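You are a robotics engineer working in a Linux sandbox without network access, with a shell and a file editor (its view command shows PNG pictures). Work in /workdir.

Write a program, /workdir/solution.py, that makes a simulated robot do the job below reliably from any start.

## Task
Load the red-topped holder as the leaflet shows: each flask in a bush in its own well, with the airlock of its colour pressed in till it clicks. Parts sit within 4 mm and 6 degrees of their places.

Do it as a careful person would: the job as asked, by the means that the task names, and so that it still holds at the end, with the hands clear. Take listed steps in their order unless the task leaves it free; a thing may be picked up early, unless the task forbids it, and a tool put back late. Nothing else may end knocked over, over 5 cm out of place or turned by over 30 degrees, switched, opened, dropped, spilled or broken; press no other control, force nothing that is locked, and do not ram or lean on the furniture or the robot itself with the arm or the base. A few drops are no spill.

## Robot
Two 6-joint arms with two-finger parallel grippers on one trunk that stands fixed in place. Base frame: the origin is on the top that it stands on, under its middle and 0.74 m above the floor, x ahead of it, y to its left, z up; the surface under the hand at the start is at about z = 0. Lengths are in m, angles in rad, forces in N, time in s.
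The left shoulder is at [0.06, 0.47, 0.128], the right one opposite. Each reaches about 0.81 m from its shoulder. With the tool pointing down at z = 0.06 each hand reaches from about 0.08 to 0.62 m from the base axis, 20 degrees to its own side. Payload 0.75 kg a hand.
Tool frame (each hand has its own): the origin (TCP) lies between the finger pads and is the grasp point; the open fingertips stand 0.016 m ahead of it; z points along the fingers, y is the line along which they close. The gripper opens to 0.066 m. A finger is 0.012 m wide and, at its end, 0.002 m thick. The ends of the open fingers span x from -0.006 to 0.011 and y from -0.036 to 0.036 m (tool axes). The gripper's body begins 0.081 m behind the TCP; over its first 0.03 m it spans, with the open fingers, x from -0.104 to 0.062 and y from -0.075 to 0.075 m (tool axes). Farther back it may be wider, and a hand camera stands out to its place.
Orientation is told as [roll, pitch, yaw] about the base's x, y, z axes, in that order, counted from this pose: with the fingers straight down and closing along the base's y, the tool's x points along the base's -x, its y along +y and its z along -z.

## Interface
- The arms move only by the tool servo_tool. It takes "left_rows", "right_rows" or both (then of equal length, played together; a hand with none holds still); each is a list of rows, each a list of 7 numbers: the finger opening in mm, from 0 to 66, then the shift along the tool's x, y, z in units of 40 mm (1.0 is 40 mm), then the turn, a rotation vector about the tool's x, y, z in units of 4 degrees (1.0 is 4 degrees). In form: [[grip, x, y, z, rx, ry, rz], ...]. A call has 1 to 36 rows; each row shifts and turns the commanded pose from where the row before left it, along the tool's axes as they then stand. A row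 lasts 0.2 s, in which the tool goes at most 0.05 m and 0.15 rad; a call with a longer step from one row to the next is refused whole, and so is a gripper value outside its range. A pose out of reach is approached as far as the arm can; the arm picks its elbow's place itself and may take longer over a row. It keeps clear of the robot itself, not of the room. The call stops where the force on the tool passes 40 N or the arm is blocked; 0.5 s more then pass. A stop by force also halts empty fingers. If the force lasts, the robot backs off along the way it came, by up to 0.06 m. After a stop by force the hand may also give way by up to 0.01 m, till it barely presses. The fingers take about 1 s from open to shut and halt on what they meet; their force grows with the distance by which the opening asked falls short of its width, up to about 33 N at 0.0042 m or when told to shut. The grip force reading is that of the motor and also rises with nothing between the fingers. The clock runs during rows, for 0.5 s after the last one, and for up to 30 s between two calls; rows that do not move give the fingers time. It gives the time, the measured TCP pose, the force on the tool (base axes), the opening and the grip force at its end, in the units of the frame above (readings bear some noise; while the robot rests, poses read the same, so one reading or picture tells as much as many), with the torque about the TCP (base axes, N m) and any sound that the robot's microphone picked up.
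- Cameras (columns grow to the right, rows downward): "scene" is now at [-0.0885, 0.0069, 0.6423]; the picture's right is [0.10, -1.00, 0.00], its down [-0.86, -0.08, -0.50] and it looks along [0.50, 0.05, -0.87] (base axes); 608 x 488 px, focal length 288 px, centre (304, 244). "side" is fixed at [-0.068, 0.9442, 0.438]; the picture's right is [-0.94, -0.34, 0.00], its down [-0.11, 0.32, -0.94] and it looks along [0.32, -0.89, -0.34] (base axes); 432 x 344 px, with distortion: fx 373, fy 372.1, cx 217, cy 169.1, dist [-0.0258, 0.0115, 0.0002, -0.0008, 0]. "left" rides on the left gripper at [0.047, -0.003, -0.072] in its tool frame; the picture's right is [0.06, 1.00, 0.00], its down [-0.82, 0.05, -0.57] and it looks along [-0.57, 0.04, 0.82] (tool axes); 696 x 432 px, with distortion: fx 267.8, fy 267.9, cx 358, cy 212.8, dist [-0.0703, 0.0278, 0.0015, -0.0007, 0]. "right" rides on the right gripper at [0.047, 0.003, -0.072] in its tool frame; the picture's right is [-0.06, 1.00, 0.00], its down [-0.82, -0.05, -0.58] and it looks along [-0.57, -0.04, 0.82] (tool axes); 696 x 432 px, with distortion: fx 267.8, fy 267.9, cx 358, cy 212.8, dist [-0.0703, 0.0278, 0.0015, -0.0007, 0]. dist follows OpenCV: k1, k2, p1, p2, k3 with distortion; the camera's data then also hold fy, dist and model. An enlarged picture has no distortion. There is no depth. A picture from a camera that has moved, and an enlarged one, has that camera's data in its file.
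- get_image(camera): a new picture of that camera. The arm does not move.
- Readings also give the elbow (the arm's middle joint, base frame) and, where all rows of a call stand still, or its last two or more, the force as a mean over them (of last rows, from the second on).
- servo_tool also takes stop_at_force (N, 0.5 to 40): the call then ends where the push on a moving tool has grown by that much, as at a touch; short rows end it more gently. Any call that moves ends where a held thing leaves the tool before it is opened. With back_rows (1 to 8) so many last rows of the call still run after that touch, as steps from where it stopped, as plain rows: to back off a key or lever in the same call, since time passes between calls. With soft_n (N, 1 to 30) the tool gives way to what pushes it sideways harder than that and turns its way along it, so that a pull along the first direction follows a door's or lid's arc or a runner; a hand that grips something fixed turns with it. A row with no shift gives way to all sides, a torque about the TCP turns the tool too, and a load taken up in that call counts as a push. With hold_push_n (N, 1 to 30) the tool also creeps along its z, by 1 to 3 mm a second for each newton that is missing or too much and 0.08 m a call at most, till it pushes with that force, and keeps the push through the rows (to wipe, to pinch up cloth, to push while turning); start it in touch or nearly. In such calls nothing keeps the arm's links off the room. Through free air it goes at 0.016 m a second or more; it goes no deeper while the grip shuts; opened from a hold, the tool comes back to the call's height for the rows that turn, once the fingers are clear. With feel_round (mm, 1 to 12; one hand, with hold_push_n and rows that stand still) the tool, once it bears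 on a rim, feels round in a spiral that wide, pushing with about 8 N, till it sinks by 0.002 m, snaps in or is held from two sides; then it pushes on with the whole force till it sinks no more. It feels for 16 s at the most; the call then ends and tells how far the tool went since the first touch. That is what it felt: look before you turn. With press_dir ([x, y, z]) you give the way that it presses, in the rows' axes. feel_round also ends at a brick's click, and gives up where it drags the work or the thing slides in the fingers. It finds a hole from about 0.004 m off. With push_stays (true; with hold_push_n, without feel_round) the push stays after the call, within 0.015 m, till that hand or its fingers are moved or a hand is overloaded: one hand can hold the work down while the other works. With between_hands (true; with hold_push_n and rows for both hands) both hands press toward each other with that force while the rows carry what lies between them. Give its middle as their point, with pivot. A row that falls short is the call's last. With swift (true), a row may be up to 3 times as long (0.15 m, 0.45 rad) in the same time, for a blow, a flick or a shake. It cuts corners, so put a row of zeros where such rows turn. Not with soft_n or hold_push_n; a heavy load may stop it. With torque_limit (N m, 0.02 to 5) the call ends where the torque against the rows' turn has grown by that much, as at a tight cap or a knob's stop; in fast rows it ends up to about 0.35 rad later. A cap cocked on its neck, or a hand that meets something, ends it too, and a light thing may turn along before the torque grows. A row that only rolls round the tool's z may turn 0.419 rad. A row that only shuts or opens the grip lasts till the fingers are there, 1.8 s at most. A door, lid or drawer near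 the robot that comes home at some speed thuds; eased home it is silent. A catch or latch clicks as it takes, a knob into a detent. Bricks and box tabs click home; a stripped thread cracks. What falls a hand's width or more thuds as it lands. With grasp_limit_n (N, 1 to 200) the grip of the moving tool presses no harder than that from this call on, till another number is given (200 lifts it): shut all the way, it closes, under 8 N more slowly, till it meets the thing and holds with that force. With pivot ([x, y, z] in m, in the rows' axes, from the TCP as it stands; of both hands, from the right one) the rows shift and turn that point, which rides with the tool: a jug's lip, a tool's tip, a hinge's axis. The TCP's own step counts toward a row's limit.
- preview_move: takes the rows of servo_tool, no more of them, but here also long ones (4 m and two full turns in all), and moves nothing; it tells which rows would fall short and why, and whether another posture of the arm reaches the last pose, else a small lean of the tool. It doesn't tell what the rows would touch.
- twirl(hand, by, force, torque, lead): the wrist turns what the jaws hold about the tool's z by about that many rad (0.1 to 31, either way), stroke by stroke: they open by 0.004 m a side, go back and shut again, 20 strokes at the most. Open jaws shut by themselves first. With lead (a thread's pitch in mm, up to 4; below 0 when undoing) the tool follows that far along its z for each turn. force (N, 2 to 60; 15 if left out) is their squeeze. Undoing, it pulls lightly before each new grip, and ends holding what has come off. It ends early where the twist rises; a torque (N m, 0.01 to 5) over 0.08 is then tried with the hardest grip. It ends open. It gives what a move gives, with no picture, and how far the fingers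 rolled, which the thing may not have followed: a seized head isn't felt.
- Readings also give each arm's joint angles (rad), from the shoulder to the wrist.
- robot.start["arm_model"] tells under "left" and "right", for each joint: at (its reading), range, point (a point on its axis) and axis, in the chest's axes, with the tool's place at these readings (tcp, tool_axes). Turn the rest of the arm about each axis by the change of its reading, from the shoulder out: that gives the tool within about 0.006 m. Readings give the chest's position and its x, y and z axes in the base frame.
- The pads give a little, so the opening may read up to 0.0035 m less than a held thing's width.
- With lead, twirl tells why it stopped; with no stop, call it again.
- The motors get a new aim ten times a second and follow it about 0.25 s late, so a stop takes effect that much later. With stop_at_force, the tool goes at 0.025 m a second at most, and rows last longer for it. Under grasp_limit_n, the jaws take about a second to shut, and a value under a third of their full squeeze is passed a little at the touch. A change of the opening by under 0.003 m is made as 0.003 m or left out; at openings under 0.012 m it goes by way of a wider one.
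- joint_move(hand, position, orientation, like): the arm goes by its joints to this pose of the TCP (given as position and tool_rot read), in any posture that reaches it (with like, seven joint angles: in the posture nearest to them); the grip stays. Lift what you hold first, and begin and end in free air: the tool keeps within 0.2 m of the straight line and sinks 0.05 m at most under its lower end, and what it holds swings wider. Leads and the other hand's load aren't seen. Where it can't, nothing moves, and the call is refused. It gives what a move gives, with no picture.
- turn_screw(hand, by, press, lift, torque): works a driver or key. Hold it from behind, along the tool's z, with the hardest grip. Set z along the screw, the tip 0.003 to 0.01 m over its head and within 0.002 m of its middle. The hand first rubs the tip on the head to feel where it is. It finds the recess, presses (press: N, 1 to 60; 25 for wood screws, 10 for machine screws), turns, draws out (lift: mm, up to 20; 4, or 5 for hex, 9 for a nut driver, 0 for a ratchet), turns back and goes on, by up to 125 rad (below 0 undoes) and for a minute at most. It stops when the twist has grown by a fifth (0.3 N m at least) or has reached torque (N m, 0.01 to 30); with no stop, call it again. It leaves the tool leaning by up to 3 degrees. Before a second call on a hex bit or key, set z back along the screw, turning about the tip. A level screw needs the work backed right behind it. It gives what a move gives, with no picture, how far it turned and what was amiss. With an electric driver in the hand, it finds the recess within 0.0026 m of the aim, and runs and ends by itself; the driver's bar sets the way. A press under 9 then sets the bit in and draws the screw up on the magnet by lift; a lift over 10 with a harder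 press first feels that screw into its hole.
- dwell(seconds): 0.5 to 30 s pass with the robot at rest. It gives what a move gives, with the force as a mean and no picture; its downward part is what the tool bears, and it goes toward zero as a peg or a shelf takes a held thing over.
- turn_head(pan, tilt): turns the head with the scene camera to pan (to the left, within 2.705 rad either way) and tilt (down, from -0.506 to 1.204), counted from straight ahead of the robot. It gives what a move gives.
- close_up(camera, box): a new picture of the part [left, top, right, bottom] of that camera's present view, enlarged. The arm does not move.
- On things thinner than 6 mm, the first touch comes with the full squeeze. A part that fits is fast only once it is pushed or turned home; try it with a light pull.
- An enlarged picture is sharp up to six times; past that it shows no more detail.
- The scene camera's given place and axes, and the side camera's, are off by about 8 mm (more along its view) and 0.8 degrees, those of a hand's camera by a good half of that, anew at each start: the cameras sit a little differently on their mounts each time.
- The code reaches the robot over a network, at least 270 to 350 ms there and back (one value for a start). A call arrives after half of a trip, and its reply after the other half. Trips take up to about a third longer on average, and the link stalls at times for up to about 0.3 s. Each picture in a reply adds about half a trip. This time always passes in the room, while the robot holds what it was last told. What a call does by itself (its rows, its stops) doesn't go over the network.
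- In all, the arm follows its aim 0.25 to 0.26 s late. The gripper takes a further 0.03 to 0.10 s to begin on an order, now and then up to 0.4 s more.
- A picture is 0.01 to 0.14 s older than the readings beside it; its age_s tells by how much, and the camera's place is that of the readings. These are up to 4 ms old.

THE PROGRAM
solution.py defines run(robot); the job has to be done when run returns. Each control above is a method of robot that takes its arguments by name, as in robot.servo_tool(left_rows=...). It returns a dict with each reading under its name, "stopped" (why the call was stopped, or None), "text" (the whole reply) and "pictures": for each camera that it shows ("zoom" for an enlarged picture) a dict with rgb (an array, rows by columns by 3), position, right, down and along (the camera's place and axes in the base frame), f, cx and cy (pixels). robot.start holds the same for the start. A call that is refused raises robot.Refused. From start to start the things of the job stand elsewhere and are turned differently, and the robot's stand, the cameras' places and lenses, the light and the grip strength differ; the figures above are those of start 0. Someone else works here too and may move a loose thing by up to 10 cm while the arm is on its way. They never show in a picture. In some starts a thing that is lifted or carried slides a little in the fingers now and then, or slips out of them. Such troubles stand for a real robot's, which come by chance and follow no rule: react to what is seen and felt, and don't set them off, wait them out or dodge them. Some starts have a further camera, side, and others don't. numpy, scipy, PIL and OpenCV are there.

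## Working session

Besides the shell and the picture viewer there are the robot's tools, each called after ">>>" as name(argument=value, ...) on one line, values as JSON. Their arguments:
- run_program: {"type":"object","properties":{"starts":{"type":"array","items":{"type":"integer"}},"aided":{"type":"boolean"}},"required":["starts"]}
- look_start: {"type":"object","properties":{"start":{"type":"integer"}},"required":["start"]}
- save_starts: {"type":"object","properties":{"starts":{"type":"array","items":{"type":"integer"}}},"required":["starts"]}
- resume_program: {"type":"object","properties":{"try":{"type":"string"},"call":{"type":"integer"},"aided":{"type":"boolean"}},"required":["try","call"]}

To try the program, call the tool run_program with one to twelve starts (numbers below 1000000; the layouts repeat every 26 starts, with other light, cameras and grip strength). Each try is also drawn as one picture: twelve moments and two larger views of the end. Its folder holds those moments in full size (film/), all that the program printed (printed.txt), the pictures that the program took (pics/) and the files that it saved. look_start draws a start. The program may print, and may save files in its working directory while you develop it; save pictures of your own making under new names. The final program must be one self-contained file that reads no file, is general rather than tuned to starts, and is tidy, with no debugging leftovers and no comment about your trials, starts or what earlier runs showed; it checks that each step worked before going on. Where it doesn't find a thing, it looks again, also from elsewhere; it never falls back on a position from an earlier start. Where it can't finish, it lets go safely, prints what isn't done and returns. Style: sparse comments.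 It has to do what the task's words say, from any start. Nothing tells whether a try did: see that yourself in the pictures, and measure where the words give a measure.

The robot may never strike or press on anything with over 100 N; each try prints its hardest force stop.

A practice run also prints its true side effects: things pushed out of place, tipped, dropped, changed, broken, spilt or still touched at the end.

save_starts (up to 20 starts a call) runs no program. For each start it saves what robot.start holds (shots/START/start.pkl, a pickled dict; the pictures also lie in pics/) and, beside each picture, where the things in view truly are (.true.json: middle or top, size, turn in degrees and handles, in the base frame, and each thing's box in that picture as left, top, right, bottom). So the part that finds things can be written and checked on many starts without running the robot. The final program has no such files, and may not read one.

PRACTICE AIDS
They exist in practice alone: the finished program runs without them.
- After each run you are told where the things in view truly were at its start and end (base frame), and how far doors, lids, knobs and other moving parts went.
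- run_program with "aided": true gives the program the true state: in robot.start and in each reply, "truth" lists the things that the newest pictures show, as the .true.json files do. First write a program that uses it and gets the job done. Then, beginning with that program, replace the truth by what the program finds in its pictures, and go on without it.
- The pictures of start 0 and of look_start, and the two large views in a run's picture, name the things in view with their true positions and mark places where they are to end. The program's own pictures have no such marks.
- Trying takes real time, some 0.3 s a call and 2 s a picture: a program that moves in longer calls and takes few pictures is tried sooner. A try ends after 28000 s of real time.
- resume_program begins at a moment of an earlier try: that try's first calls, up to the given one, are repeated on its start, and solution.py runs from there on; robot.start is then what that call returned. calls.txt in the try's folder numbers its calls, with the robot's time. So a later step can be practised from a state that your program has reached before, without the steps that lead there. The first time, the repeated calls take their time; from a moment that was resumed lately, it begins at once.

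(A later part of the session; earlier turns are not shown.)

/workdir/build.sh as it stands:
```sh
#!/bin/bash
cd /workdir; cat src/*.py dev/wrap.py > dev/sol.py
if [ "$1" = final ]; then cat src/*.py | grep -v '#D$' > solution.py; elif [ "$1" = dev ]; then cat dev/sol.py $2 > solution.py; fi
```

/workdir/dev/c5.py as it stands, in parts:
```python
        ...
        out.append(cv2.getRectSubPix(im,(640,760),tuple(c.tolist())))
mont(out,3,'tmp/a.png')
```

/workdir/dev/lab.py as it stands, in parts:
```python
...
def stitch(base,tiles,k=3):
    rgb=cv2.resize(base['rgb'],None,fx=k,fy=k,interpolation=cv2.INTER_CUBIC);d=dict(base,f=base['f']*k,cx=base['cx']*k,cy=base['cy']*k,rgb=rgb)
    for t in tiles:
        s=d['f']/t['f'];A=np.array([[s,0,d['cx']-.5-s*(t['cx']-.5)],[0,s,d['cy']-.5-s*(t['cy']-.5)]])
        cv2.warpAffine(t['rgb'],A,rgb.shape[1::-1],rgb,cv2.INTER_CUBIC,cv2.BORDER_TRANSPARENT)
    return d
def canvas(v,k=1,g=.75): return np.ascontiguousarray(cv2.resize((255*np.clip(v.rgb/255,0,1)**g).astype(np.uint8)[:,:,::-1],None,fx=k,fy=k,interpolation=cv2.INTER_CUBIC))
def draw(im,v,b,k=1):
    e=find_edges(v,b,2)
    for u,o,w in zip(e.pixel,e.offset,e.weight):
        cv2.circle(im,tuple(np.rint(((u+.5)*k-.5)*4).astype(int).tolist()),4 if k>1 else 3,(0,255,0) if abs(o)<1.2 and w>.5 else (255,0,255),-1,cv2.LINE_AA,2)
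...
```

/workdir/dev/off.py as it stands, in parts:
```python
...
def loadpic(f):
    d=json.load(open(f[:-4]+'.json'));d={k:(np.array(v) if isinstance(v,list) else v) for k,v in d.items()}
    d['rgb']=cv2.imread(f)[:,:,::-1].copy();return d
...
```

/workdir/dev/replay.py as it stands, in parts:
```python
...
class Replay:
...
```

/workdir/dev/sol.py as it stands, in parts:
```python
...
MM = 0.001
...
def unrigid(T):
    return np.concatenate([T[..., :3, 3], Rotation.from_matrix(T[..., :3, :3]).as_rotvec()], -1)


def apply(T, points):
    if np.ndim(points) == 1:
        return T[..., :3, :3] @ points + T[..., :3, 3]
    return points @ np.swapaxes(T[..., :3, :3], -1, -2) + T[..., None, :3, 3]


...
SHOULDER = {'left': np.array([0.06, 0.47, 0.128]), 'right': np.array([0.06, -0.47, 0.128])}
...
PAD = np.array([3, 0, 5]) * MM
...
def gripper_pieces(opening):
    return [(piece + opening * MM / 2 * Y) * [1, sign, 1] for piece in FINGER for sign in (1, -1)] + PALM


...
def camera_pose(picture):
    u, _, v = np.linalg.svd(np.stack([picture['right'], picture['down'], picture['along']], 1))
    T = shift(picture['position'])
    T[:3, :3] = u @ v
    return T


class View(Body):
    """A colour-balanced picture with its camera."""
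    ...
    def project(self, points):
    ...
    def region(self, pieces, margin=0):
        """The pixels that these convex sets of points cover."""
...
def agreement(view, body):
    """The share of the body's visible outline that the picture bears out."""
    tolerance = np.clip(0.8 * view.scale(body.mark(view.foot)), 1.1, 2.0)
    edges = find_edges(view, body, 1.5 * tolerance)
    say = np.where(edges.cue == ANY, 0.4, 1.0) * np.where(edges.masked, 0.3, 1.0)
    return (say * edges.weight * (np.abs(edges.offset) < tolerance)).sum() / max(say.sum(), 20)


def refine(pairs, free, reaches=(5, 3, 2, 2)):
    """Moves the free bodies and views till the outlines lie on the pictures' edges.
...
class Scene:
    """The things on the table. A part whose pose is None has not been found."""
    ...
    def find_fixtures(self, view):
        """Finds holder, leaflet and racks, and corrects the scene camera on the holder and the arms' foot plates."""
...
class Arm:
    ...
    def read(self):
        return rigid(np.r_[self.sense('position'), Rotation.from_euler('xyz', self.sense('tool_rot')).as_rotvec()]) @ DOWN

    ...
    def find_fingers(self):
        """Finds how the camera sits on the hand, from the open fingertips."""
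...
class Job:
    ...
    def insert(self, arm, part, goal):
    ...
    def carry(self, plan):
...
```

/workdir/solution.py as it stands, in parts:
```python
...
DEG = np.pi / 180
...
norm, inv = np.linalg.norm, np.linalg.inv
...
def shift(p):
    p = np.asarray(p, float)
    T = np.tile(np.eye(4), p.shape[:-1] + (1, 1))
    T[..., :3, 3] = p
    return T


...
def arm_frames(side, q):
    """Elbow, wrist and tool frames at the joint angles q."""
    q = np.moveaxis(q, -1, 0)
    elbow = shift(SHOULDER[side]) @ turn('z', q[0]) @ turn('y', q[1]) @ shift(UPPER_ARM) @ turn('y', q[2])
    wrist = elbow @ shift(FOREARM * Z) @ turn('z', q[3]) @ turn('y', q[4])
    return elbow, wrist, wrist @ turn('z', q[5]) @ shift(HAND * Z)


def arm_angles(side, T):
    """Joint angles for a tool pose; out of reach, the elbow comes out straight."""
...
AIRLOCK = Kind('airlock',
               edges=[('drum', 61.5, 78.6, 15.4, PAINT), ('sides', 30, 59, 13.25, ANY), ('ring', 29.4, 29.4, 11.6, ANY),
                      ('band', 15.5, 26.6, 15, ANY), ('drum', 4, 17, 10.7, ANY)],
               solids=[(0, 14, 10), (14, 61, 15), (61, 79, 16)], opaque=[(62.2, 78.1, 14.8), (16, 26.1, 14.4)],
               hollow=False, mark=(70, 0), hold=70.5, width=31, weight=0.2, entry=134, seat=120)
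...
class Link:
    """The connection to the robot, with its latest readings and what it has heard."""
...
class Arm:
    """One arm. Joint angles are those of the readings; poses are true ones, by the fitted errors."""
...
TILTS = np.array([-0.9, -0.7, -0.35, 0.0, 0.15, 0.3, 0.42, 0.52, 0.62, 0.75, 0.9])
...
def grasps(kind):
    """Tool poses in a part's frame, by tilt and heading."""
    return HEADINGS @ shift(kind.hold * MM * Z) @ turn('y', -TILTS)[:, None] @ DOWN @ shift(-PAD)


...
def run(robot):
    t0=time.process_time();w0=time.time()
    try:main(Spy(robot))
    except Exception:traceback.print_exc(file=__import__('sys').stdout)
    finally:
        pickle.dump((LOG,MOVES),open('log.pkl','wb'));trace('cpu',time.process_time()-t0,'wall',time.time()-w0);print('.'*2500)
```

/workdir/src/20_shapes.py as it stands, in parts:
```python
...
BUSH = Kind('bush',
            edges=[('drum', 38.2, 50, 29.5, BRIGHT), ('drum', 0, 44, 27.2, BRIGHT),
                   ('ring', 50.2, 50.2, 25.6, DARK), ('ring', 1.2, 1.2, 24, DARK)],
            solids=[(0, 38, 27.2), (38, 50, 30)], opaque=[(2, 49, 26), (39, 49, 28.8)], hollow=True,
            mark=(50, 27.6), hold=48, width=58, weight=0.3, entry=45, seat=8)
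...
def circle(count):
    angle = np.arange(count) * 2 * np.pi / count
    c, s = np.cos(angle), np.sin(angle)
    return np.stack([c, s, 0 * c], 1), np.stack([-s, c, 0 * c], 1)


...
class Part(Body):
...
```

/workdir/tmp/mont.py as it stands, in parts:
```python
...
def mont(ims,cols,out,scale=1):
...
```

View /workdir/runs/010_start8/film.png

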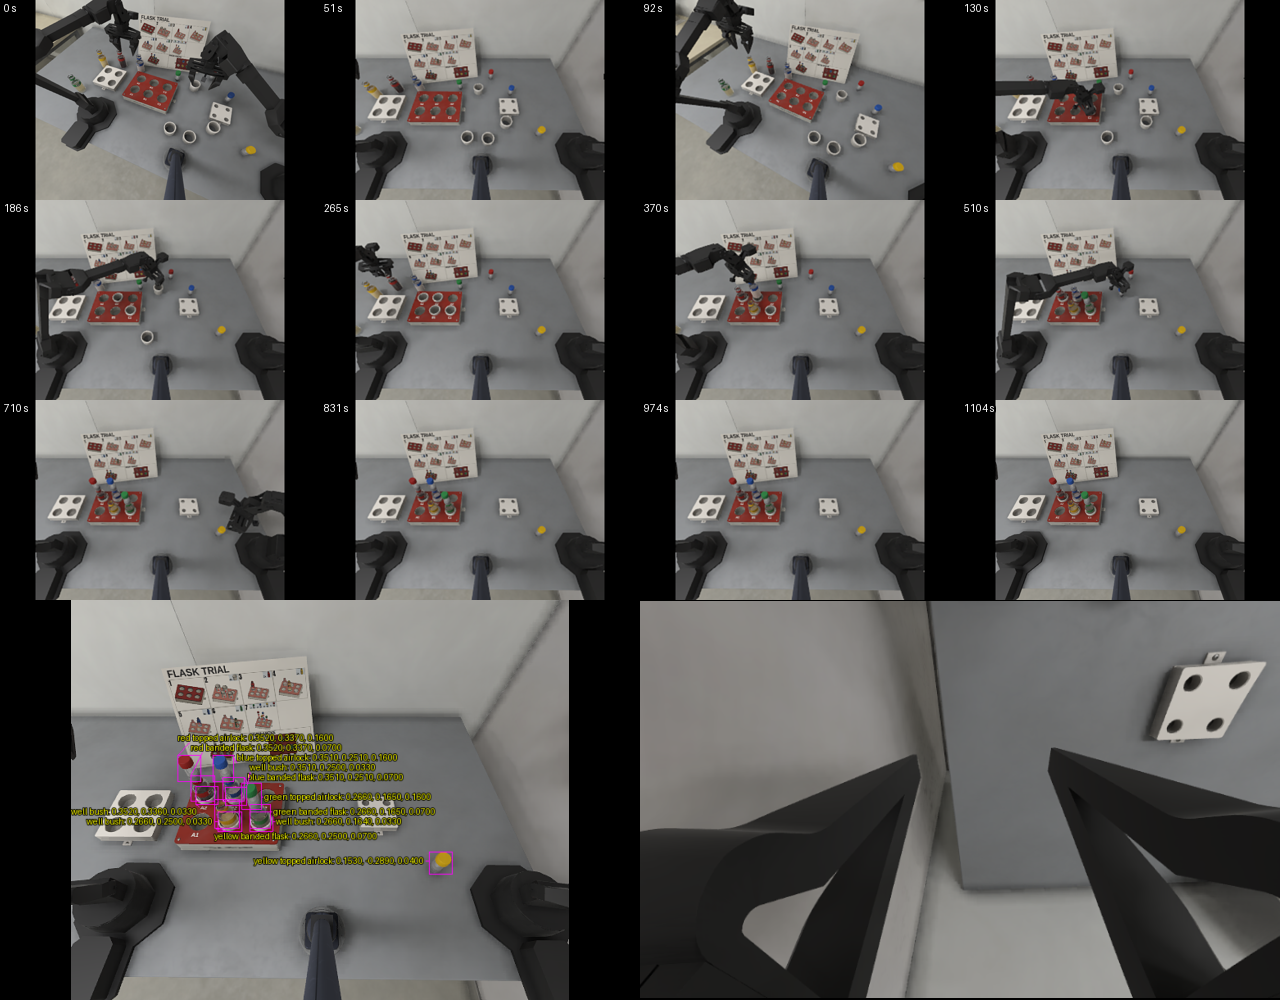

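```bash
cd /workdir && ls shots/*/pics/000_side.png | wc -l; grep -c blocked runs/010*/printed.txt; cat > tmp/t.py <<'E'
import sys;sys.path.insert(0,'dev')
from lab import *
out=[]
import os
for s in range(40):
    f=f'shots/{s}/pics/000_side.png'
    if os.path.exists(f):
        p=loadpic(f);v=View(p,camera_pose(p));im=canvas(v,1)
        u=v.project(np.array([-.02,-.61,.4]));cv2.circle(im,tuple(np.rint(u).astype(int).tolist()),3,(0,0,255),-1);cv2.putText(im,str(s),(5,20),0,.7,(0,255,0),2);out.append(im)
mont(out[:16],4,'tmp/a.png')
E
timeout 100 python3 tmp/t.py
```

```text
40
runs/010_start1/printed.txt:0
runs/010_start12/printed.txt:0
runs/010_start16/printed.txt:0
runs/010_start20/printed.txt:0
runs/010_start22/printed.txt:0
runs/010_start4/printed.txt:1
runs/010_start5/printed.txt:0
runs/010_start8/printed.txt:93
```

View /workdir/tmp/a.png

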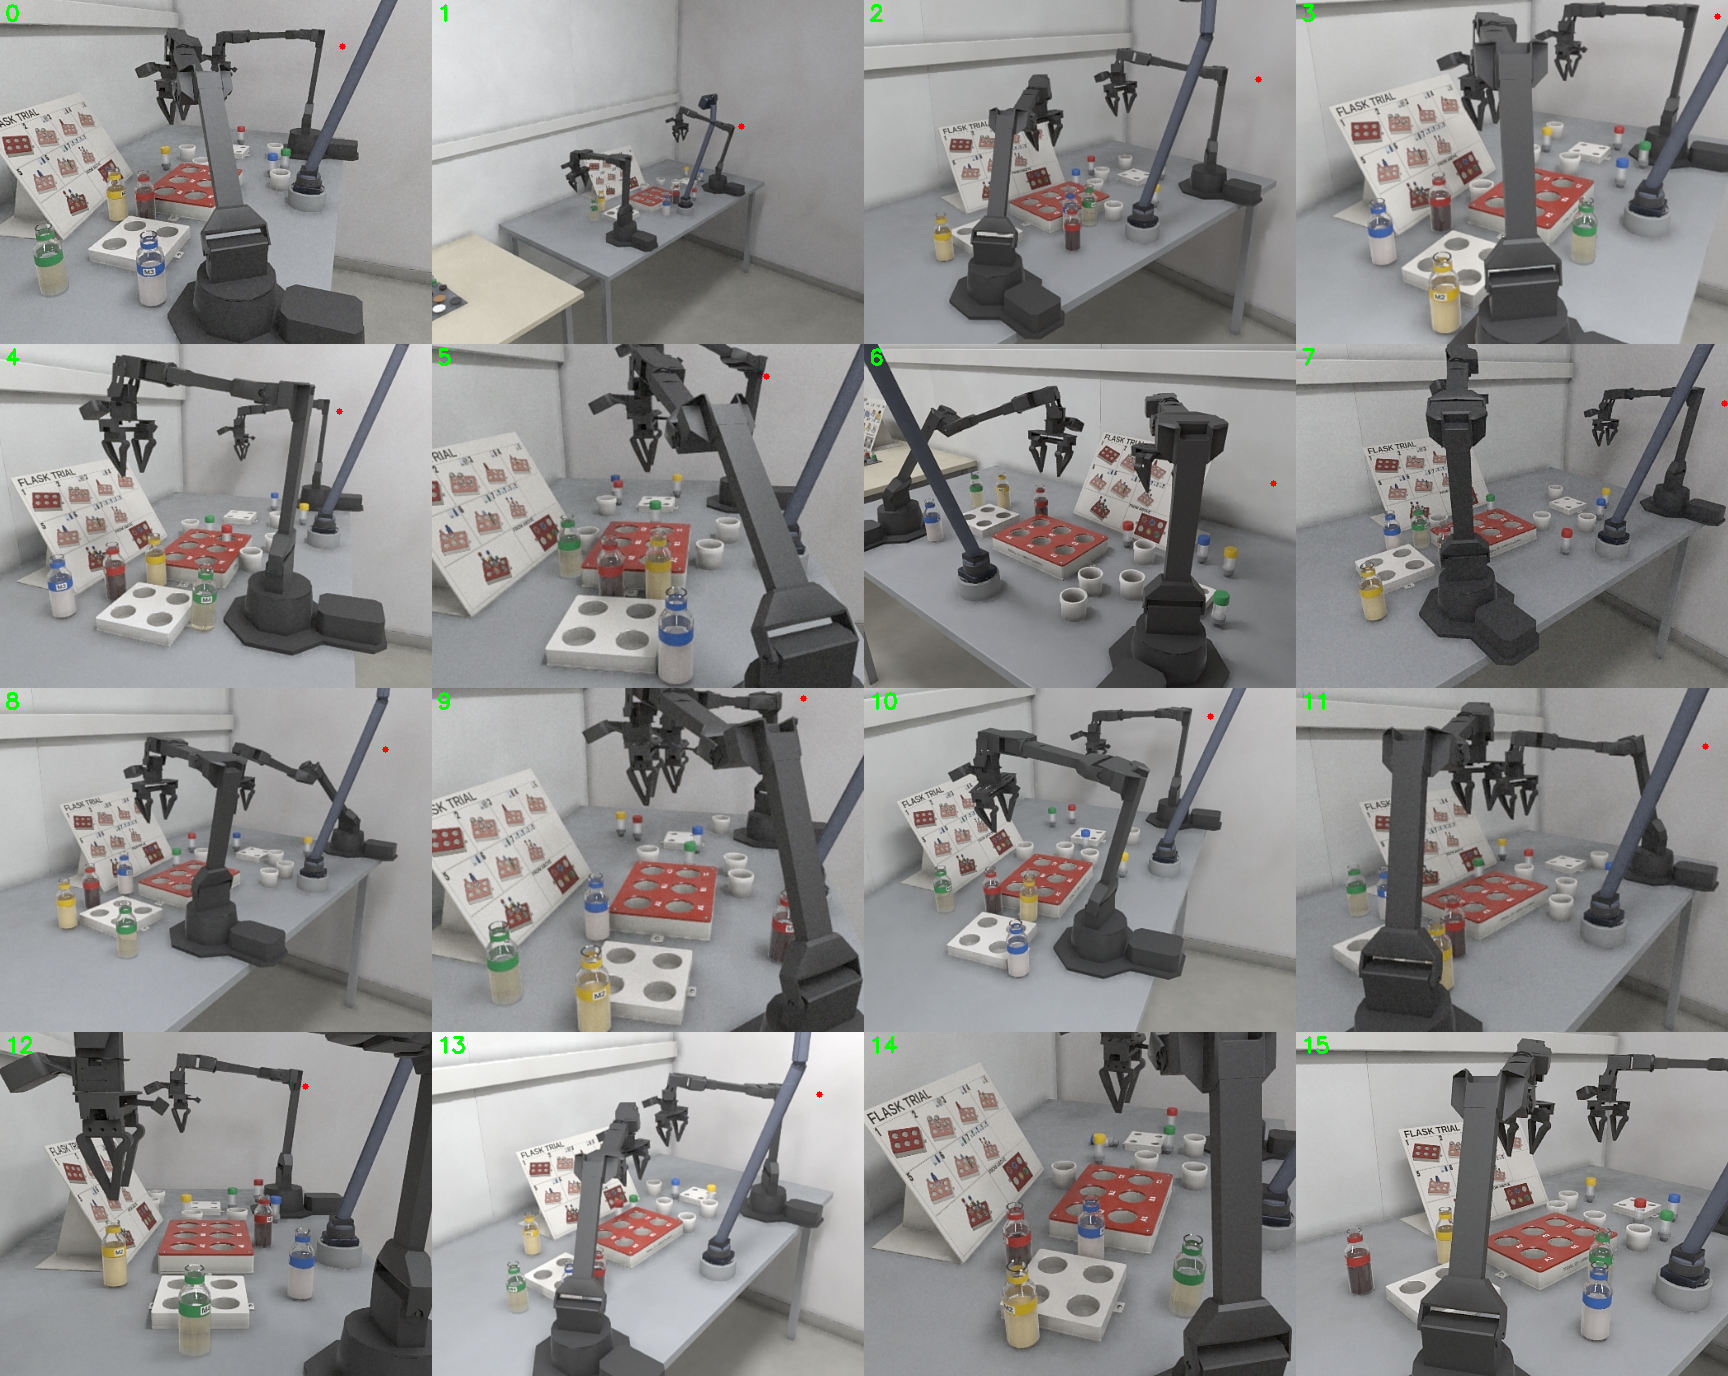

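```bash
cd /workdir && sed -n '48,51p' runs/010_start12/calls.txt | cut -c1-400; grep -E '===|Trying' runs/010_start12/printed.txt | cut -c1-150 | tail -13;  cat > tmp/t.py <<'E'
import sys;sys.path.insert(0,'dev')
from lab import *
sol.trace=lambda *a:0
out=[]
for s in (0,1,4,7,8,10,12,13,14,19,23,25):
    p=loadpic(f'shots/{s}/pics/000_scene.png');v=View(stitch(p,[]),camera_pose(p));S=Scene();S.find_fixtures(v)
    if S.holder is None:continue
    print(s,unrigid(S.holder.T)/MM)
    im=canvas(v,1)
    for a,b in (((-.4,-.9,0),(.5,-.9,0)),((.5,-.9,0),(.5,.9,0)),((.5,-.9,0),(.5,-.9,.5))):
        for u in v.project(apply(S.holder.T,np.linspace(a,b,20))):cv2.circle(im,tuple(np.rint(u).astype(int).tolist()),5,(0,0,255),-1)
    out.append(cv2.resize(im,(456,366),interpolation=cv2.INTER_AREA))
mont(out,4,'tmp/a.png')
E
timeout 400 python3 tmp/t.py
```

```text
48 91.2 s servo_tool
49 92.4 s servo_tool
50 93.7 s servo_tool
51 95.7 s servo_tool
[101 157] === carry bush right [ 483.6 -418.6   -0. ] -> [351.1  35.    8. ] cost 0.31 0.01 tilt 0.30 [  6.3  12.7 110.6   1.3  41.2  -6.5]
[125 197] === carry bush right [ 479.8 -539.8   -0. ] -> [351.1 -50.    8. ] cost 0.23 0.00 tilt 0.15 [ -8.9  16.6 103.2  -1.9  53.1   4.3]
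[148 235] === carry bush right [ 345.4 -253.9   -0. ] -> [266.1 -50.    8. ] cost 0.23 0.00 tilt 0.15 [ 37.    5.6 119.2  -1.5  48.1   2.1]
[171 270] === carry bush right [ 218.7 -282.3   -0. ] -> [ 266.1 -135.     8. ] cost 0.22 0.00 tilt 0.15 [ 49.4 -14.1 141.8  -1.6  45.2   2.5]
[194 304] === carry red flask left [ 161.5 -110.1    0. ] -> [351.1  35.    6. ] cost 0.17 0.14 tilt 0.30 [-79.6  39.1  52.   -0.3  73.4   6. ]
[219 345] === carry yellow flask left [477.7 137.6   0. ] -> [266.1 -50.    6. ] cost 0.04 0.01 tilt 0.30 [-39.3  26.3  73.9   2.8  64.1  -2.3]
[251 394] === carry blue flask left [123.8 192.    0. ] -> [351.1 -50.    6. ] cost 0.59 0.02 tilt 0.42 [-78.1 -24.4 137.4   4.5  44.2  -6.5]
[277 437] === carry green flask left [311.8 380.9   0. ] -> [ 266.1 -135.     6. ] cost 4.49 0.05 tilt 0.62 [-16.8 -33.9 147.8  -6.5  32.4  14.2]
[302 485] === carry blue airlock right [ 103.1 -326.     0. ] -> [352.7 -47.8 120. ] cost 0.71 0.30 tilt 0.15 [ 66.8 -39.5 154.    3.7  59.5 -30.7]
[326 523] === carry yellow airlock right [ 366.2 -344.3    0. ] -> [266.8 -50.  120. ] cost 0.06 0.00 tilt 0.30 [ 21.9  -5.8 129.5  -0.3  40.6  -1.9]
[350 560] === carry green airlock right [ 224.4 -459.8    0. ] -> [ 266.  -133.5  120. ] cost 0.16 0.08 tilt 0.15 [  4.4 -35.5 152.1  -2.1  56.4   5.8
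[374 595] === carry red airlock right [ 208.3 -607.7   15.5] -> [120. 220.   0.] cost 23.36 15.58 tilt 0.90 [-33.7  25.2 107.4 -10.   87.6  10.1]
[399 642] === carry red airlock left [121.6 220.9   0. ] -> [352.3  36.5 120. ] cost 0.09 0.01 tilt 0.30 [-76.7 -21.  143.7   3.4  41.2  -4.6]
0 [300.64  50.02  -0.     0.    -0.     1.01]
1 [251.02  -0.08  -0.     0.    -0.     0.36]
4 [300.33 249.81   0.     0.     0.    -0.25]
7 [300.4  249.55   0.     0.     0.    -0.92]
8 [300.43 249.94   0.    -0.    -0.    -1.08]
10 [300.7  249.87   0.     0.    -0.    -0.92]
12 [300.79 -49.75  -0.     0.    -0.     1.05]
13 [300.83  -0.25  -0.     0.    -0.    -0.09]
14 [300.7    0.06  -0.    -0.    -0.    -0.06]
19 [300.66 149.56  -0.    -0.    -0.    -1.78]
23 [300.56 149.64   0.     0.    -0.    -1.59]
25 [300.71  49.81  -0.     0.    -0.    -0.97]
```

View /workdir/tmp/a.png

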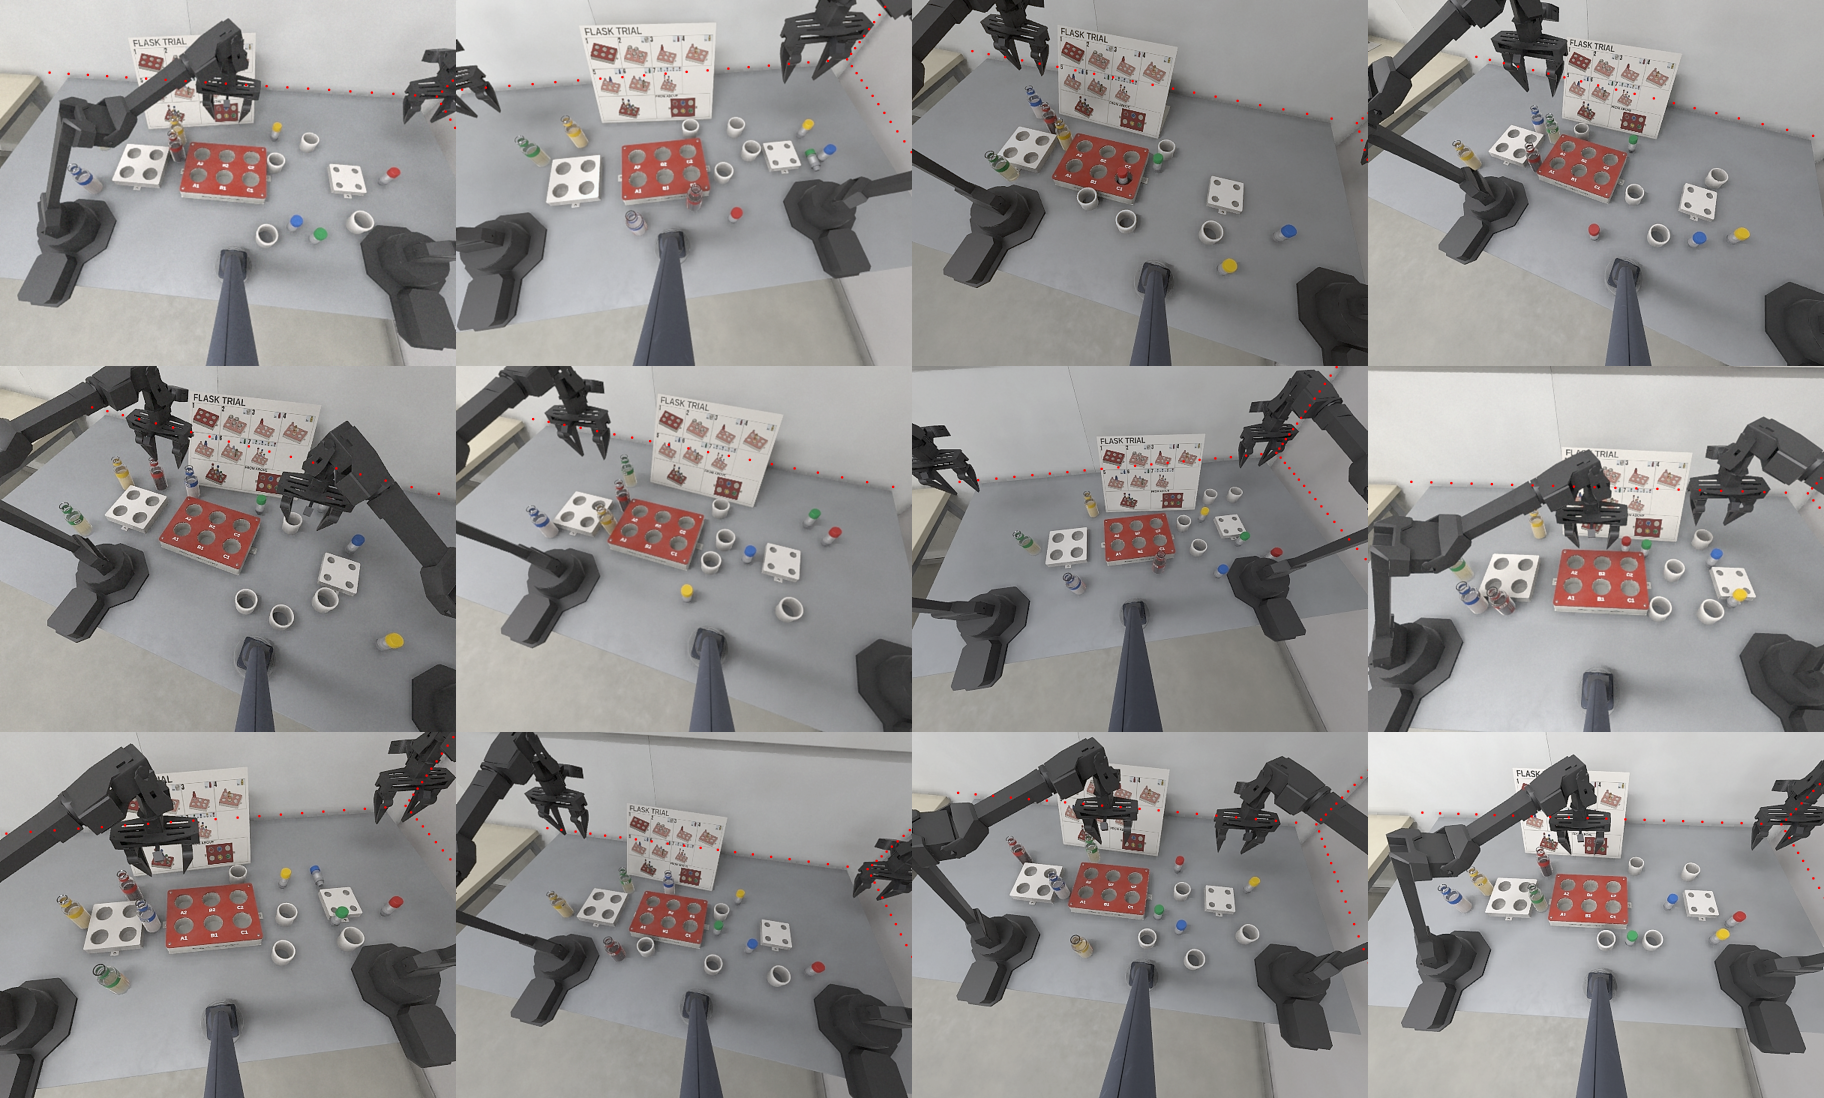

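```bash
cd /workdir && cat > tmp/probe.py <<'E'

def main(robot):
    L=Link(robot);a=Arm(L,'right')
    def pv(Ts,op=51):
        rows=[];c=a.read
        for T in Ts:
            rows.append([op]+list(unrigid(inv(c)@T)/np.repeat([40*MM,4*DEG],3)));c=T
        return robot.preview_move(right_rows=rows)
    P=shift([.1373,-.5328,.016]);G=grasps(AIRLOCK);first=True
    for i in range(5):
        q=arm_angles('right',P@G[i]);j0=np.argmin(np.abs(q[:,5])+np.abs(q[:,3]))
        for j in (j0,(j0+3)%30,(j0+7)%30,(j0+13)%30):
            T=P@G[i,j];r=pv([T@shift(-.06*Z),T])
            if first:print({k:v for k,v in r.items() if k not in('truth','pictures')});first=False
            print(TILTS[i],q[j]/DEG,r['text'][:230].replace('\n',' '))
    for e in (.7,.6,.55,.5,.45,.4,.3):
        T=arm_frames('right',np.array([1.1,.6,e,0,1.5,0]))[2];print(e,pv([a.rest,T])['text'][:200].replace('\n',' '))
E
./build.sh dev tmp/probe.py; sed -i "s/;print('.'\*2500)//" solution.py; python3 - <<'E'
import re,glob
import numpy as np
for f in sorted(glob.glob('/workdir/runs/010*/printed.txt')):
    for l in open(f):
        m=re.match(r'\[.*?\] load (.*?) (\d\.\d\d) \[(.*?)\] TRUE-off \[(.*?)\]',l)
        if m:
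            d=np.array(m[3].split(),float);t=np.array(m[4].split(),float)
            if np.abs(d[:3]).max()>1.8 or np.abs(d[3:]).max()>40 or float(m[2])<.5 or np.abs(t).max()>3.5:print(f[18:26],l.strip()[:140])
E
```

```text
start1/p [341 539] load red airlock 0.79 [ -1.1  -0.2  -2.4  -9.8 -19.7   4.1] TRUE-off [-2.2 -0.3  0.3] tilt 1
start1/p [766 1121] load red airlock 0.83 [ -0.9  -0.1  -1.9  -1.  -15.6   0.3] TRUE-off [-1.8 -0.1  1.2] tilt 0
start16/ [254 441] load yellow airlock 0.78 [  2.    0.1  -0.4  -0.9 -11.    0.7] TRUE-off [-4.1  0.2  0.2] tilt 0
start16/ [375 640] load blue airlock 0.90 [ 0.9  0.2 -1.   0.6 -6.7 -0.4] TRUE-off [-1.1  0.6  3.6] tilt 1
start20/ [114 200] load bush 0.63 [ -5.6   0.9   1.   13.6 128.4  -3.1] TRUE-off [ 0.5  3.6 -0.8] tilt 0
start20/ [116 205] load bush 0.63 [ 0.1 -0.1 -0.1 -2.4 -0.5  0.7] TRUE-off [ 0.4  3.9 -0.1] tilt 8
start22/ [247 416] load blue flask 0.77 [   0.8    0.4    0.6    6.1 -134.1   -0.2] TRUE-off [-0.  -0.1  0.6] tilt 53
start22/ [390 648] load yellow airlock 0.78 [ -0.8   0.4  -4.1  14.2 -17.   -4.3] TRUE-off [-0.9  0.1  0.1] tilt 1
start5/p [124 217] load bush 0.58 [ -5.8   0.1   2.9  -1.7 116.4   0.3] TRUE-off [ 0.4  4.6 -1.6] tilt 0
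start5/p [126 221] load bush 0.64 [  5.4   0.   -2.9   3.7 -87.4  -0.9] TRUE-off [0.4 0.6 1.7] tilt 7
start5/p [155 262] load red flask 0.87 [ 0.8 -0.1  2.2 -6.1  1.1  1.9] TRUE-off [-0.6 -0.5  1.2] tilt 0
start5/p [254 414] load red airlock 0.92 [  8.1   0.1  13.7  22.9 -21.9 -12.3] TRUE-off [-0.9 -0.3  1.8] tilt 1
start8/p [163 270] load red flask 0.89 [ 1.1 -0.1  3.2  0.2 -0.3  0.4] TRUE-off [-0.5 -0.2  1. ] tilt 0
start8/p [345 551] load red airlock 0.90 [  1.9  -0.1  -0.5   3.1 -10.5  -1.4] TRUE-off [-0.3 -0.1  1. ] tilt 0
```

>>> resume_program(try="010_start12", call=47)

```text
start 12: the program ran to its end; ended at 99 s after 27 calls; force stops 0; side effects: none; picture: runs/011_start12/film.png
truly, at the start (base frame, m): well bush middle [0.219, -0.282, 0.025], turned -110.0 degrees; red banded flask middle [0.162, -0.111, 0.064], turned -141.0 degrees; well bush middle [0.481, -0.541, 0.025], turned -85.0 degrees; yellow banded flask middle [0.479, 0.137, 0.064], turned -142.0 degrees; well bush middle [0.346, -0.254, 0.025], turned -146.0 degrees; blue banded flask middle [0.124, 0.192, 0.064], turned 77.0 degrees; well bush middle [0.485, -0.419, 0.025], turned 165.0 degrees; green banded flask middle [0.312, 0.381, 0.064], turned -133.0 degrees; red topped airlock middle [0.135, -0.531, 0.056], turned 14.0 degrees; yellow topped airlock middle [0.368, -0.345, 0.04], turned -64.0 degrees; blue topped airlock middle [0.103, -0.327, 0.04], turned -99.0 degrees; green topped airlock middle [0.225, -0.461, 0.04], turned -76.0 degrees; leaflet middle [0.553, -0.139, 0.133], turned -96.0 degrees
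truly, at the end (base frame, m): well bush middle [0.219, -0.282, 0.025], turned -110.0 degrees; red banded flask middle [0.162, -0.111, 0.064], turned -141.0 degrees; well bush middle [0.481, -0.541, 0.025], turned -85.0 degrees; yellow banded flask middle [0.479, 0.137, 0.064], turned -142.0 degrees; well bush middle [0.346, -0.254, 0.025], turned -146.0 degrees; blue banded flask middle [0.124, 0.192, 0.064], turned 77.0 degrees; well bush middle [0.485, -0.419, 0.025], turned 165.0 degrees; green banded flask middle [0.312, 0.381, 0.064], turned -133.0 degrees; red topped airlock middle [0.138, -0.534, 0.056], turned 15.0 degrees; yellow topped airlock middle [0.368, -0.345, 0.04], turned -64.0 degrees; blue topped airlock middle [0.103, -0.327, 0.04], turned -99.0 degrees; green topped airlock middle [0.225, -0.461, 0.04], turned -76.0 degrees
es the last pose from here)
-0.35 [-22.7 -31.  148.4  -7.7  81.3 -20.3] right hand would fall short: row 2 (row 2: the arm would meet the robot's body; short by 0.015 m and 0.0 rad; no clear posture reaches the last pose from here)
-0.35 [ -3.9 -40.6 153.5 -15.9  80.2 -47.3] right hand would fall short: row 2 (row 2: the arm would meet the robot's body; short by 0.017 m and 0.0 rad; no clear posture reaches the last pose from here)
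-0.35 [   0.6  -69.1  161.6  -17.8   77.9 -117.1] right hand would fall short: row 1, 2 (row 1: the arm would meet the robot's body; short by 0.016 m and 0.89 rad; no clear posture reaches the last pose from here)
0.0 [-39.  -48.9 154.1   0.   74.7  -3. ] right hand would fall short: row 2 (row 2: the arm would meet the robot's body; short by 0.014 m and 0.0 rad; no clear posture reaches the last pose from here)
0.0 [-38.  -49.1 154.2   0.   74.9 -38. ] right hand would fall short: row 2 (row 2: the arm would meet the robot's body; short by 0.014 m and 0.0 rad; no clear posture reaches the last pose from here)
0.0 [-37.4 -49.7 154.4   0.   75.3 -85.4] right hand would fall short: row 2 (row 2: the arm would meet the robot's body; short by 0.012 m and 0.0 rad; no clear posture reaches the last pose from here)
0.0 [ -38.5  -50.6  154.7    0.    75.9 -158.5] right hand would fall short: row 2 (row 2: the arm would meet the robot's body; short by 0.011 m and 0.0 rad; no clear posture reaches the last pose from here)
0.15 [-40.3 -58.4 157.3   0.7  72.5  -4.4] right hand would fall short: row 2 (row 2: the arm would meet the robot's body; short by 0.015 m and 0.0 rad; no clear posture reaches the last pose from here)
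0.15 [-51.7 -55.8 156.7   7.   73.9 -53.3] right hand would fall short: row 2 (row 2: the arm would meet the robot's body; short by 0.014 m and 0.0 rad; no clear posture reaches the last pose from here)
0.15 [ -54.8  -48.9  154.5    8.6   76.5 -105. ] right hand would fall short: row 2 (row 2: the arm would meet the robot's body; short by 0.017 m and 0.0 rad; no clear posture reaches the last pose from here)
0.15 [ -43.6  -42.   151.8    2.5   78.5 -164.3] right hand would fall short: row 2 (row 2: the arm would meet the robot's body; short by 0.012 m and 0.0 rad; no clear posture reaches the last pose from here)
0.7 every row is in reach
0.6 every row is in reach
0.55 every row is in reach
0.5 every row is in reach
0.45 every row is in reach
0.4 every row is in reach
0.3 every row is in reach
[27 89] cpu 0.06 wall 14.45
```

```bash
cd /workdir && head -11 runs/011_start12/printed.txt | cut -c1-260; python3 - <<'E'
import json,glob,numpy as np
for s in range(26):
    d=json.load(open(f'/workdir/shots/{s}/pics/000_scene.true.json'));d=d if isinstance(d,list) else d.get('things',d)
    for t in d:
        if 'centre' not in t or t['name']=='leaflet':continue
        c=np.array(t['centre']);
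        r=min(np.hypot(c[0]-.06,abs(c[1])-.47),np.hypot(*c[:2])+.05)
        if r<.175 or t['tilt']>1:print(s,t['name'],c,round(r,3),t['tilt'])
E
sed -n '/^\[110 /,/^\[124 /p' runs/010_start20/printed.txt | cut -c1-150; grep -A8 '^\[254 414\]' runs/010_start5/printed.txt | cut -c1-150;grep -A9 -m1 '^\[114 200\]' runs/010_start20/printed.txt | cut -c1-150
```

```text
{'stopped': None, 'text': "right hand would fall short: row 2 (row 2: the arm would meet the robot's body; short by 0.021 m and 0.0 rad; no clear posture reaches the last pose from here)", 'right hand would fall short': "row 2 (row 2: the arm would meet the ro
-0.9 [-37.2  -0.9 137.3  -0.9  95.1  -0.8] right hand would fall short: row 2 (row 2: the arm would meet the robot's body; short by 0.021 m and 0.0 rad; no clear posture reaches the last pose from here)
-0.9 [-14.7  -3.1 140.1 -11.5  93.6 -10. ] right hand would fall short: row 2 (row 2: the arm would meet the robot's body; short by 0.022 m and 0.0 rad; no clear posture reaches the last pose from here)
-0.9 [ 17.3 -12.5 150.3 -23.6  89.5 -20.1] right hand would fall short: row 2 (row 2: the arm would meet the robot's body; short by 0.02 m and 0.0 rad; no clear posture reaches the last pose from here)
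-0.9 [ 92.8 -44.5 169.6 -21.5 102.3 -22.5] right hand would fall short: row 1, 2 (row 1: the arm would meet the robot's body; short by 0.048 m and 1.658 rad; no clear posture reaches the last pose from here)
-0.7 [-37.3 -10.5 140.5  -0.8  90.1  -1. ] right hand would fall short: row 2 (row 2: the arm would meet the robot's body; short by 0.019 m and 0.0 rad; no clear posture reaches the last pose from here)
-0.7 [-16.5 -13.  142.9 -10.6  89.  -12.6] right hand would fall short: row 2 (row 2: the arm would meet the robot's body; short by 0.018 m and 0.0 rad; no clear posture reaches the last pose from here)
-0.7 [ 12.5 -23.4 151.7 -22.   86.4 -27.2] right hand would fall short: row 2 (row 2: the arm would meet the robot's body; short by 0.021 m and 0.0 rad; no clear posture reaches the last pose from here)
-0.7 [ 79.2 -61.  167.3 -25.8 104.6 -40.4] right hand would fall short: row 1, 2 (row 1: the arm would meet the robot's body; short by 0.038 m and 1.518 rad; no clear posture reaches the last pose from here)
-0.35 [-37.8 -28.7 146.9  -0.6  81.8  -1.6] right hand would fall short: row 2 (row 2: the arm would meet the robot's body; short by 0.014 m and 0.0 rad; no clear posture reaches the last pose from here)
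-0.35 [-22.7 -31.  148.4  -7.7  81.3 -20.3] right hand would fall short: row 2 (row 2: the arm would meet the robot's body; short by 0.015 m and 0.0 rad; no clear posture reaches the last pose from here)
0 blue banded flask [0.206 0.477 0.064] 0.146 0
0 well bush [ 0.157 -0.363  0.025] 0.144 0
1 blue banded flask [0.073 0.093 0.064] 0.168 0
1 green topped airlock [ 0.231 -0.516  0.015] 0.177 89
3 yellow banded flask [0.195 0.47  0.064] 0.135 0
3 red topped airlock [ 0.205 -0.454  0.04 ] 0.146 0
3 green topped airlock [ 0.095 -0.339  0.04 ] 0.136 0
4 green banded flask [0.19  0.541 0.065] 0.148 4
6 blue banded flask [0.086 0.324 0.064] 0.148 0
6 green topped airlock [ 0.225 -0.502  0.04 ] 0.168 0
8 well bush [ 0.117 -0.033  0.025] 0.172 0
9 well bush [ 0.206 -0.507  0.025] 0.151 0
10 yellow banded flask [0.272 0.414 0.066] 0.219 6
11 well bush [ 0.228 -0.435  0.025] 0.172 0
11 yellow banded flask [0.145 0.341 0.064] 0.154 0
12 red topped airlock [ 0.135 -0.531  0.056] 0.097 0
12 blue topped airlock [ 0.103 -0.327  0.04 ] 0.149 0
12 green topped airlock [ 0.225 -0.461  0.04 ] 0.165 0
13 red banded flask [0.199 0.275 0.066] 0.239 6
14 well bush [ 0.179 -0.384  0.025] 0.147 0
14 blue topped airlock [ 0.428 -0.372  0.015] 0.381 89
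16 red banded flask [0.197 0.406 0.064] 0.151 0
18 well bush [ 0.089 -0.338  0.025] 0.135 0
19 red topped airlock [ 0.184 -0.36   0.04 ] 0.166 0
20 blue banded flask [0.113 0.037 0.064] 0.169 0
20 blue topped airlock [ 0.199 -0.403  0.04 ] 0.154 0
20 green topped airlock [ 0.418 -0.402  0.015] 0.364 89
21 well bush [0.117 0.019 0.025] 0.169 0
21 well bush [ 0.045 -0.309  0.025] 0.162 0
21 green topped airlock [ 0.204 -0.453  0.015] 0.145 89
22 blue banded flask [0.307 0.355 0.05 ] 0.272 61
22 yellow topped airlock [ 0.148 -0.323  0.04 ] 0.171 0
23 well bush [ 0.121 -0.005  0.025] 0.171 0
24 red topped airlock [ 0.232 -0.458  0.04 ] 0.172 0
24 yellow topped airlock [ 0.132 -0.343  0.04 ] 0.146 0
25 yellow topped airlock [ 0.17  -0.374  0.04 ] 0.146 0
[254 414] load red airlock 0.92 [  8.1   0.1  13.7  22.9 -21.9 -12.3] TRUE-off [-0.9 -0.3  1.8] tilt 1
[254 414] aim False 0.94 0.50 0.71 [-0.6  0.4  1.6]
Trying again: the right arm does not reach that far.
[256 417] load red airlock 0.88 [-0.1  0.1  0.   1.5  1.6 -1.3] TRUE-off [-1.1 -0.8  2. ] tilt 1
[258 421] load red airlock 0.93 [ 0.1 -0.  -0.  -2.9 -3.5  1.5] TRUE-off [-0.7 -0.6  2.9] tilt 0
[259 423] down 6 [460.8  17.9   8.9] [0.  2.5 1.5]
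[260 425] down 0 [460.2  20.5   2.2] [-4.4 -7.1  1.2]
[261 426] down -3 [462.1  22.8   2.3] [-2.3 -2.5  7.5]
[272 437] track red airlock 0.90 [-3.9 -2.4  0. ] TRUE-off [-1.9  0.2 -0.5] tilt 0
[272 437] === carry blue airlock right [ 466.4 -506.9    0. ] -> [350.3   1.4 120. ] cost 0.13 0.01 tilt 0.30 [ -4.4   6.2 115.1  -2.7  41.2   7.8]
[114 200] load bush 0.63 [ -5.6   0.9   1.   13.6 128.4  -3.1] TRUE-off [ 0.5  3.6 -0.8] tilt 0
[114 200] vantage [0. 0. 0.] 60.00 60.00
[116 205] load bush 0.63 [ 0.1 -0.1 -0.1 -2.4 -0.5  0.7] TRUE-off [ 0.4  3.9 -0.1] tilt 8
[116 205] aim True 0.77 0.77 0.19 [-0.1  0.9  0.4]
[117 207] over [ 0.5 -0.  42.8] [0.2 0.3 2. ]
[118 209] in [-0.1  0.8 29.9] [1.1 0.5 2. ]
[119 210] home [ 1.6  4.3 10. ] [0.7 4.2 5.7]
[130 221] === carry bush right [ 295.7 -282.1   -0. ] -> [266.1 -85.2   8. ] cost 0.23 0.00 tilt 0.15 [ 38.9  -4.6 131.9  -1.6  44.2   4.6]
[132 228] spot bush 0.82 [0.8 0.8 0.2] 0.00 TRUE-off [0.5 0.7 0.2] tilt 0
[134 233] at grasp [-0.7 -0.3  0.9] [-0.2  0.4  1.5]
```

```bash
cd /workdir && python3 - <<'E'
import pickle,numpy as np,glob
np.set_printoptions(precision=1,suppress=True,linewidth=200)
L,M=pickle.load(open(f'runs/010_start12/log.pkl','rb'))
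print({k:v for k,v in L[49][2].items() if k not in L[48][2]})
for m in M:
    if 46<=m['n']<=53:print(m['n'],m['err']*1e3)
keys={}
for f in glob.glob('runs/010*/log.pkl'):
    L,M=pickle.load(open(f,'rb'))
    for n,(a,k,r) in enumerate(L):
        if a=='servo_tool':
            for x in r:keys.setdefault(x,[]).append((f[9:16],n,r[x]))
for k,v in keys.items():
    if len(v)<200:print(k,len(v),v[:6] if 'short' in k else '')
E
cat > dev/c8.py <<'E'
from replay import *
# hand views straight from the log, by replaying only the calibration
def views(run):
    tr=sol.trace;sol.trace=lambda *a:0
    R=Replay(run);import re
    txt=open(R.dir+'/printed.txt').read();out=[]
    arms={}
    for side in SHOULDER:
        n=int(re.findall(r'\[(\d+) \d+\] fingers '+side,txt)[-1]);R.i=n-1;L=Link(R);a=Arm(L,side);a.find_fingers();arms[side]=a
    for m in re.finditer(r'\[(\d+) \d+\] load (.*?) (\d\.\d\d) \[(.*?)\]',txt):
        n=int(m[1]);side=R.log[n][1]['camera'];r=R.log[n][2]
        tilt=float(re.findall(r'=== carry.* tilt (\S+)',txt[:m.start()])[-1])
        out.append((run,n,m[2],R.files[n,side],arms[side].eye.T,r[side+'_gripper_width'],tilt))
    sol.trace=tr
    return out
if __name__=='__main__':
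    pickle.dump(sum((views(d.split('/')[-1]) for d in sorted(glob.glob('/workdir/runs/010*'))),[]),open('/workdir/tmp/loads.pkl','wb'))
E
timeout 300 python3 dev/c8.py; cat > dev/c9.py <<'E'
from lab import *
D=pickle.load(open('tmp/loads.pkl','rb'));out=[]
for run,n,name,f,C,w,tilt in D:
    if (run,n) in(('010_start20',114),('010_start20',116),('010_start5',124),('010_start4',88)):
        v=View(loadpic(f),C);v.open=~v.region(gripper_pieces(w/MM)[:6],3)
        b=Part(BUSH,None,inv(grasps(BUSH)[np.abs(TILTS-tilt).argmin(),0]));pads=shift(PAD)
        refine([(v,b)],{b:(pads,np.r_[6*MM,2*MM,6*MM,np.radians((.3,.1,.3))])},(6,4,3))
        refine([(v,b)],{b:(pads,np.r_[6*MM,2*MM,6*MM,np.radians((1,3,1))])},(4,3,2,2));print(agreement(v,b))
        im=canvas(v,2);draw(im,v,b,2);out.append(im[60:760,330:1130])
mont(out,2,'tmp/a.png')
E
timeout 100 python3 dev/c9.py
```

```text
{'right hand out of reach, approached as far as the arm can': "row 2 (row 2: the arm would meet the robot's body; short by 0.003 m and 0.0 rad)"}
46 [0.9 0.5 0.1]
48 [-0.5 -0.6  0.5]
49 [ 4.8 -2.1 13.6]
51 [ 3.2 -2.8 11.5]
52 [ 2.4 -3.2 10.6]
heard 27 
the right upper arm leant on something, up to 79 N 1 
stopped in row 5 (right hand) 2 
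the right upper arm leant on something, up to 14 N 1 
right hand out of reach, approached as far as the arm can 4 
the right upper arm leant on something, up to 40 N 1 
stopped in row 8 (right hand) 1 
stopped in row 5 (left hand) 1 
the right upper arm leant on something, up to 47 N 11 
stopped in row 13 (right hand) 25 
the right upper arm leant on something, up to 36 N 2 
the right upper arm leant on something, up to 45 N 9 
stopped in row 6 (right hand) 29 
the right upper arm leant on something, up to 10 N 6 
the right upper arm leant on something, up to 46 N 11 
the right upper arm leant on something, up to 20 N 3 
the right upper arm leant on something, up to 22 N 3 
the right upper arm leant on something, up to 48 N 12 
the right upper arm leant on something, up to 26 N 2 
stopped in row 12 (right hand) 6 
the right upper arm leant on something, up to 11 N 5 
the right upper arm leant on something, up to 8 N 3 
the right upper arm leant on something, up to 44 N 5 
the right upper arm leant on something, up to 18 N 2 
the right upper arm leant on something, up to 50 N 3 
the right upper arm leant on something, up to 21 N 2 
the right upper arm leant on something, up to 42 N 2 
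the right upper arm leant on something, up to 37 N 1 
the right upper arm leant on something, up to 39 N 2 
the right upper arm leant on something, up to 12 N 4 
the right upper arm leant on something, up to 35 N 3 
the right upper arm leant on something, up to 28 N 2 
the right upper arm leant on something, up to 33 N 1 
the right upper arm leant on something, up to 16 N 1 
the right upper arm leant on something, up to 58 N 1 
the right upper arm leant on something, up to 34 N 1 
the right upper arm leant on something, up to 15 N 2 
the right upper arm leant on something, up to 49 N 4 
the right upper arm leant on something, up to 32 N 1 
the right upper arm leant on something, up to 25 N 1 
the right upper arm leant on something, up to 43 N 1 
the right upper arm leant on something, up to 5 N 1 
the right upper arm leant on something, up to 55 N 1 
the right upper arm leant on something, up to 9 N 3 
the right upper arm leant on something, up to 38 N 1 
the right upper arm leant on something, up to 51 N 2 
the right upper arm leant on something, up to 13 N 1 
the right upper arm leant on something, up to 30 N 1 
the right upper arm leant on something, up to 17 N 1 Traceback (most recent call last):
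  File "/workdir/dev/c8.py", line 17, in <module>
    pickle.dump(sum((views(d.split('/')[-1]) for d in sorted(glob.glob('/workdir/runs/010*'))),[]),open('/workdir/tmp/loads.pkl','wb'))
                ~~~^^^^^^^^^^^^^^^^^^^^^^^^^^^^^^^^^^^^^^^^^^^^^^^^^^^^^^^^^^^^^^^^^^^^^^^^^^^^^^^
  File "/workdir/dev/c8.py", line 17, in <genexpr>
    pickle.dump(sum((views(d.split('/')[-1]) for d in sorted(glob.glob('/workdir/runs/010*'))),[]),open('/workdir/tmp/loads.pkl','wb'))
                     ~~~~~^^^^^^^^^^^^^^^^^^
  File "/workdir/dev/c8.py", line 13, in views
    out.append((run,n,m[2],R.files[n,side],arms[side].eye.T,r[side+'_gripper_width'],tilt))
                                                            ~^^^^^^^^^^^^^^^^^^^^^^^
KeyError: 'right_gripper_width'
Traceback (most recent call last):
  File "/workdir/dev/c9.py", line 2, in <module>
    D=pickle.load(open('tmp/loads.pkl','rb'));out=[]
                  ~~~~^^^^^^^^^^^^^^^^^^^^^^
FileNotFoundError: [Errno 2] No such file or directory: 'tmp/loads.pkl'
```

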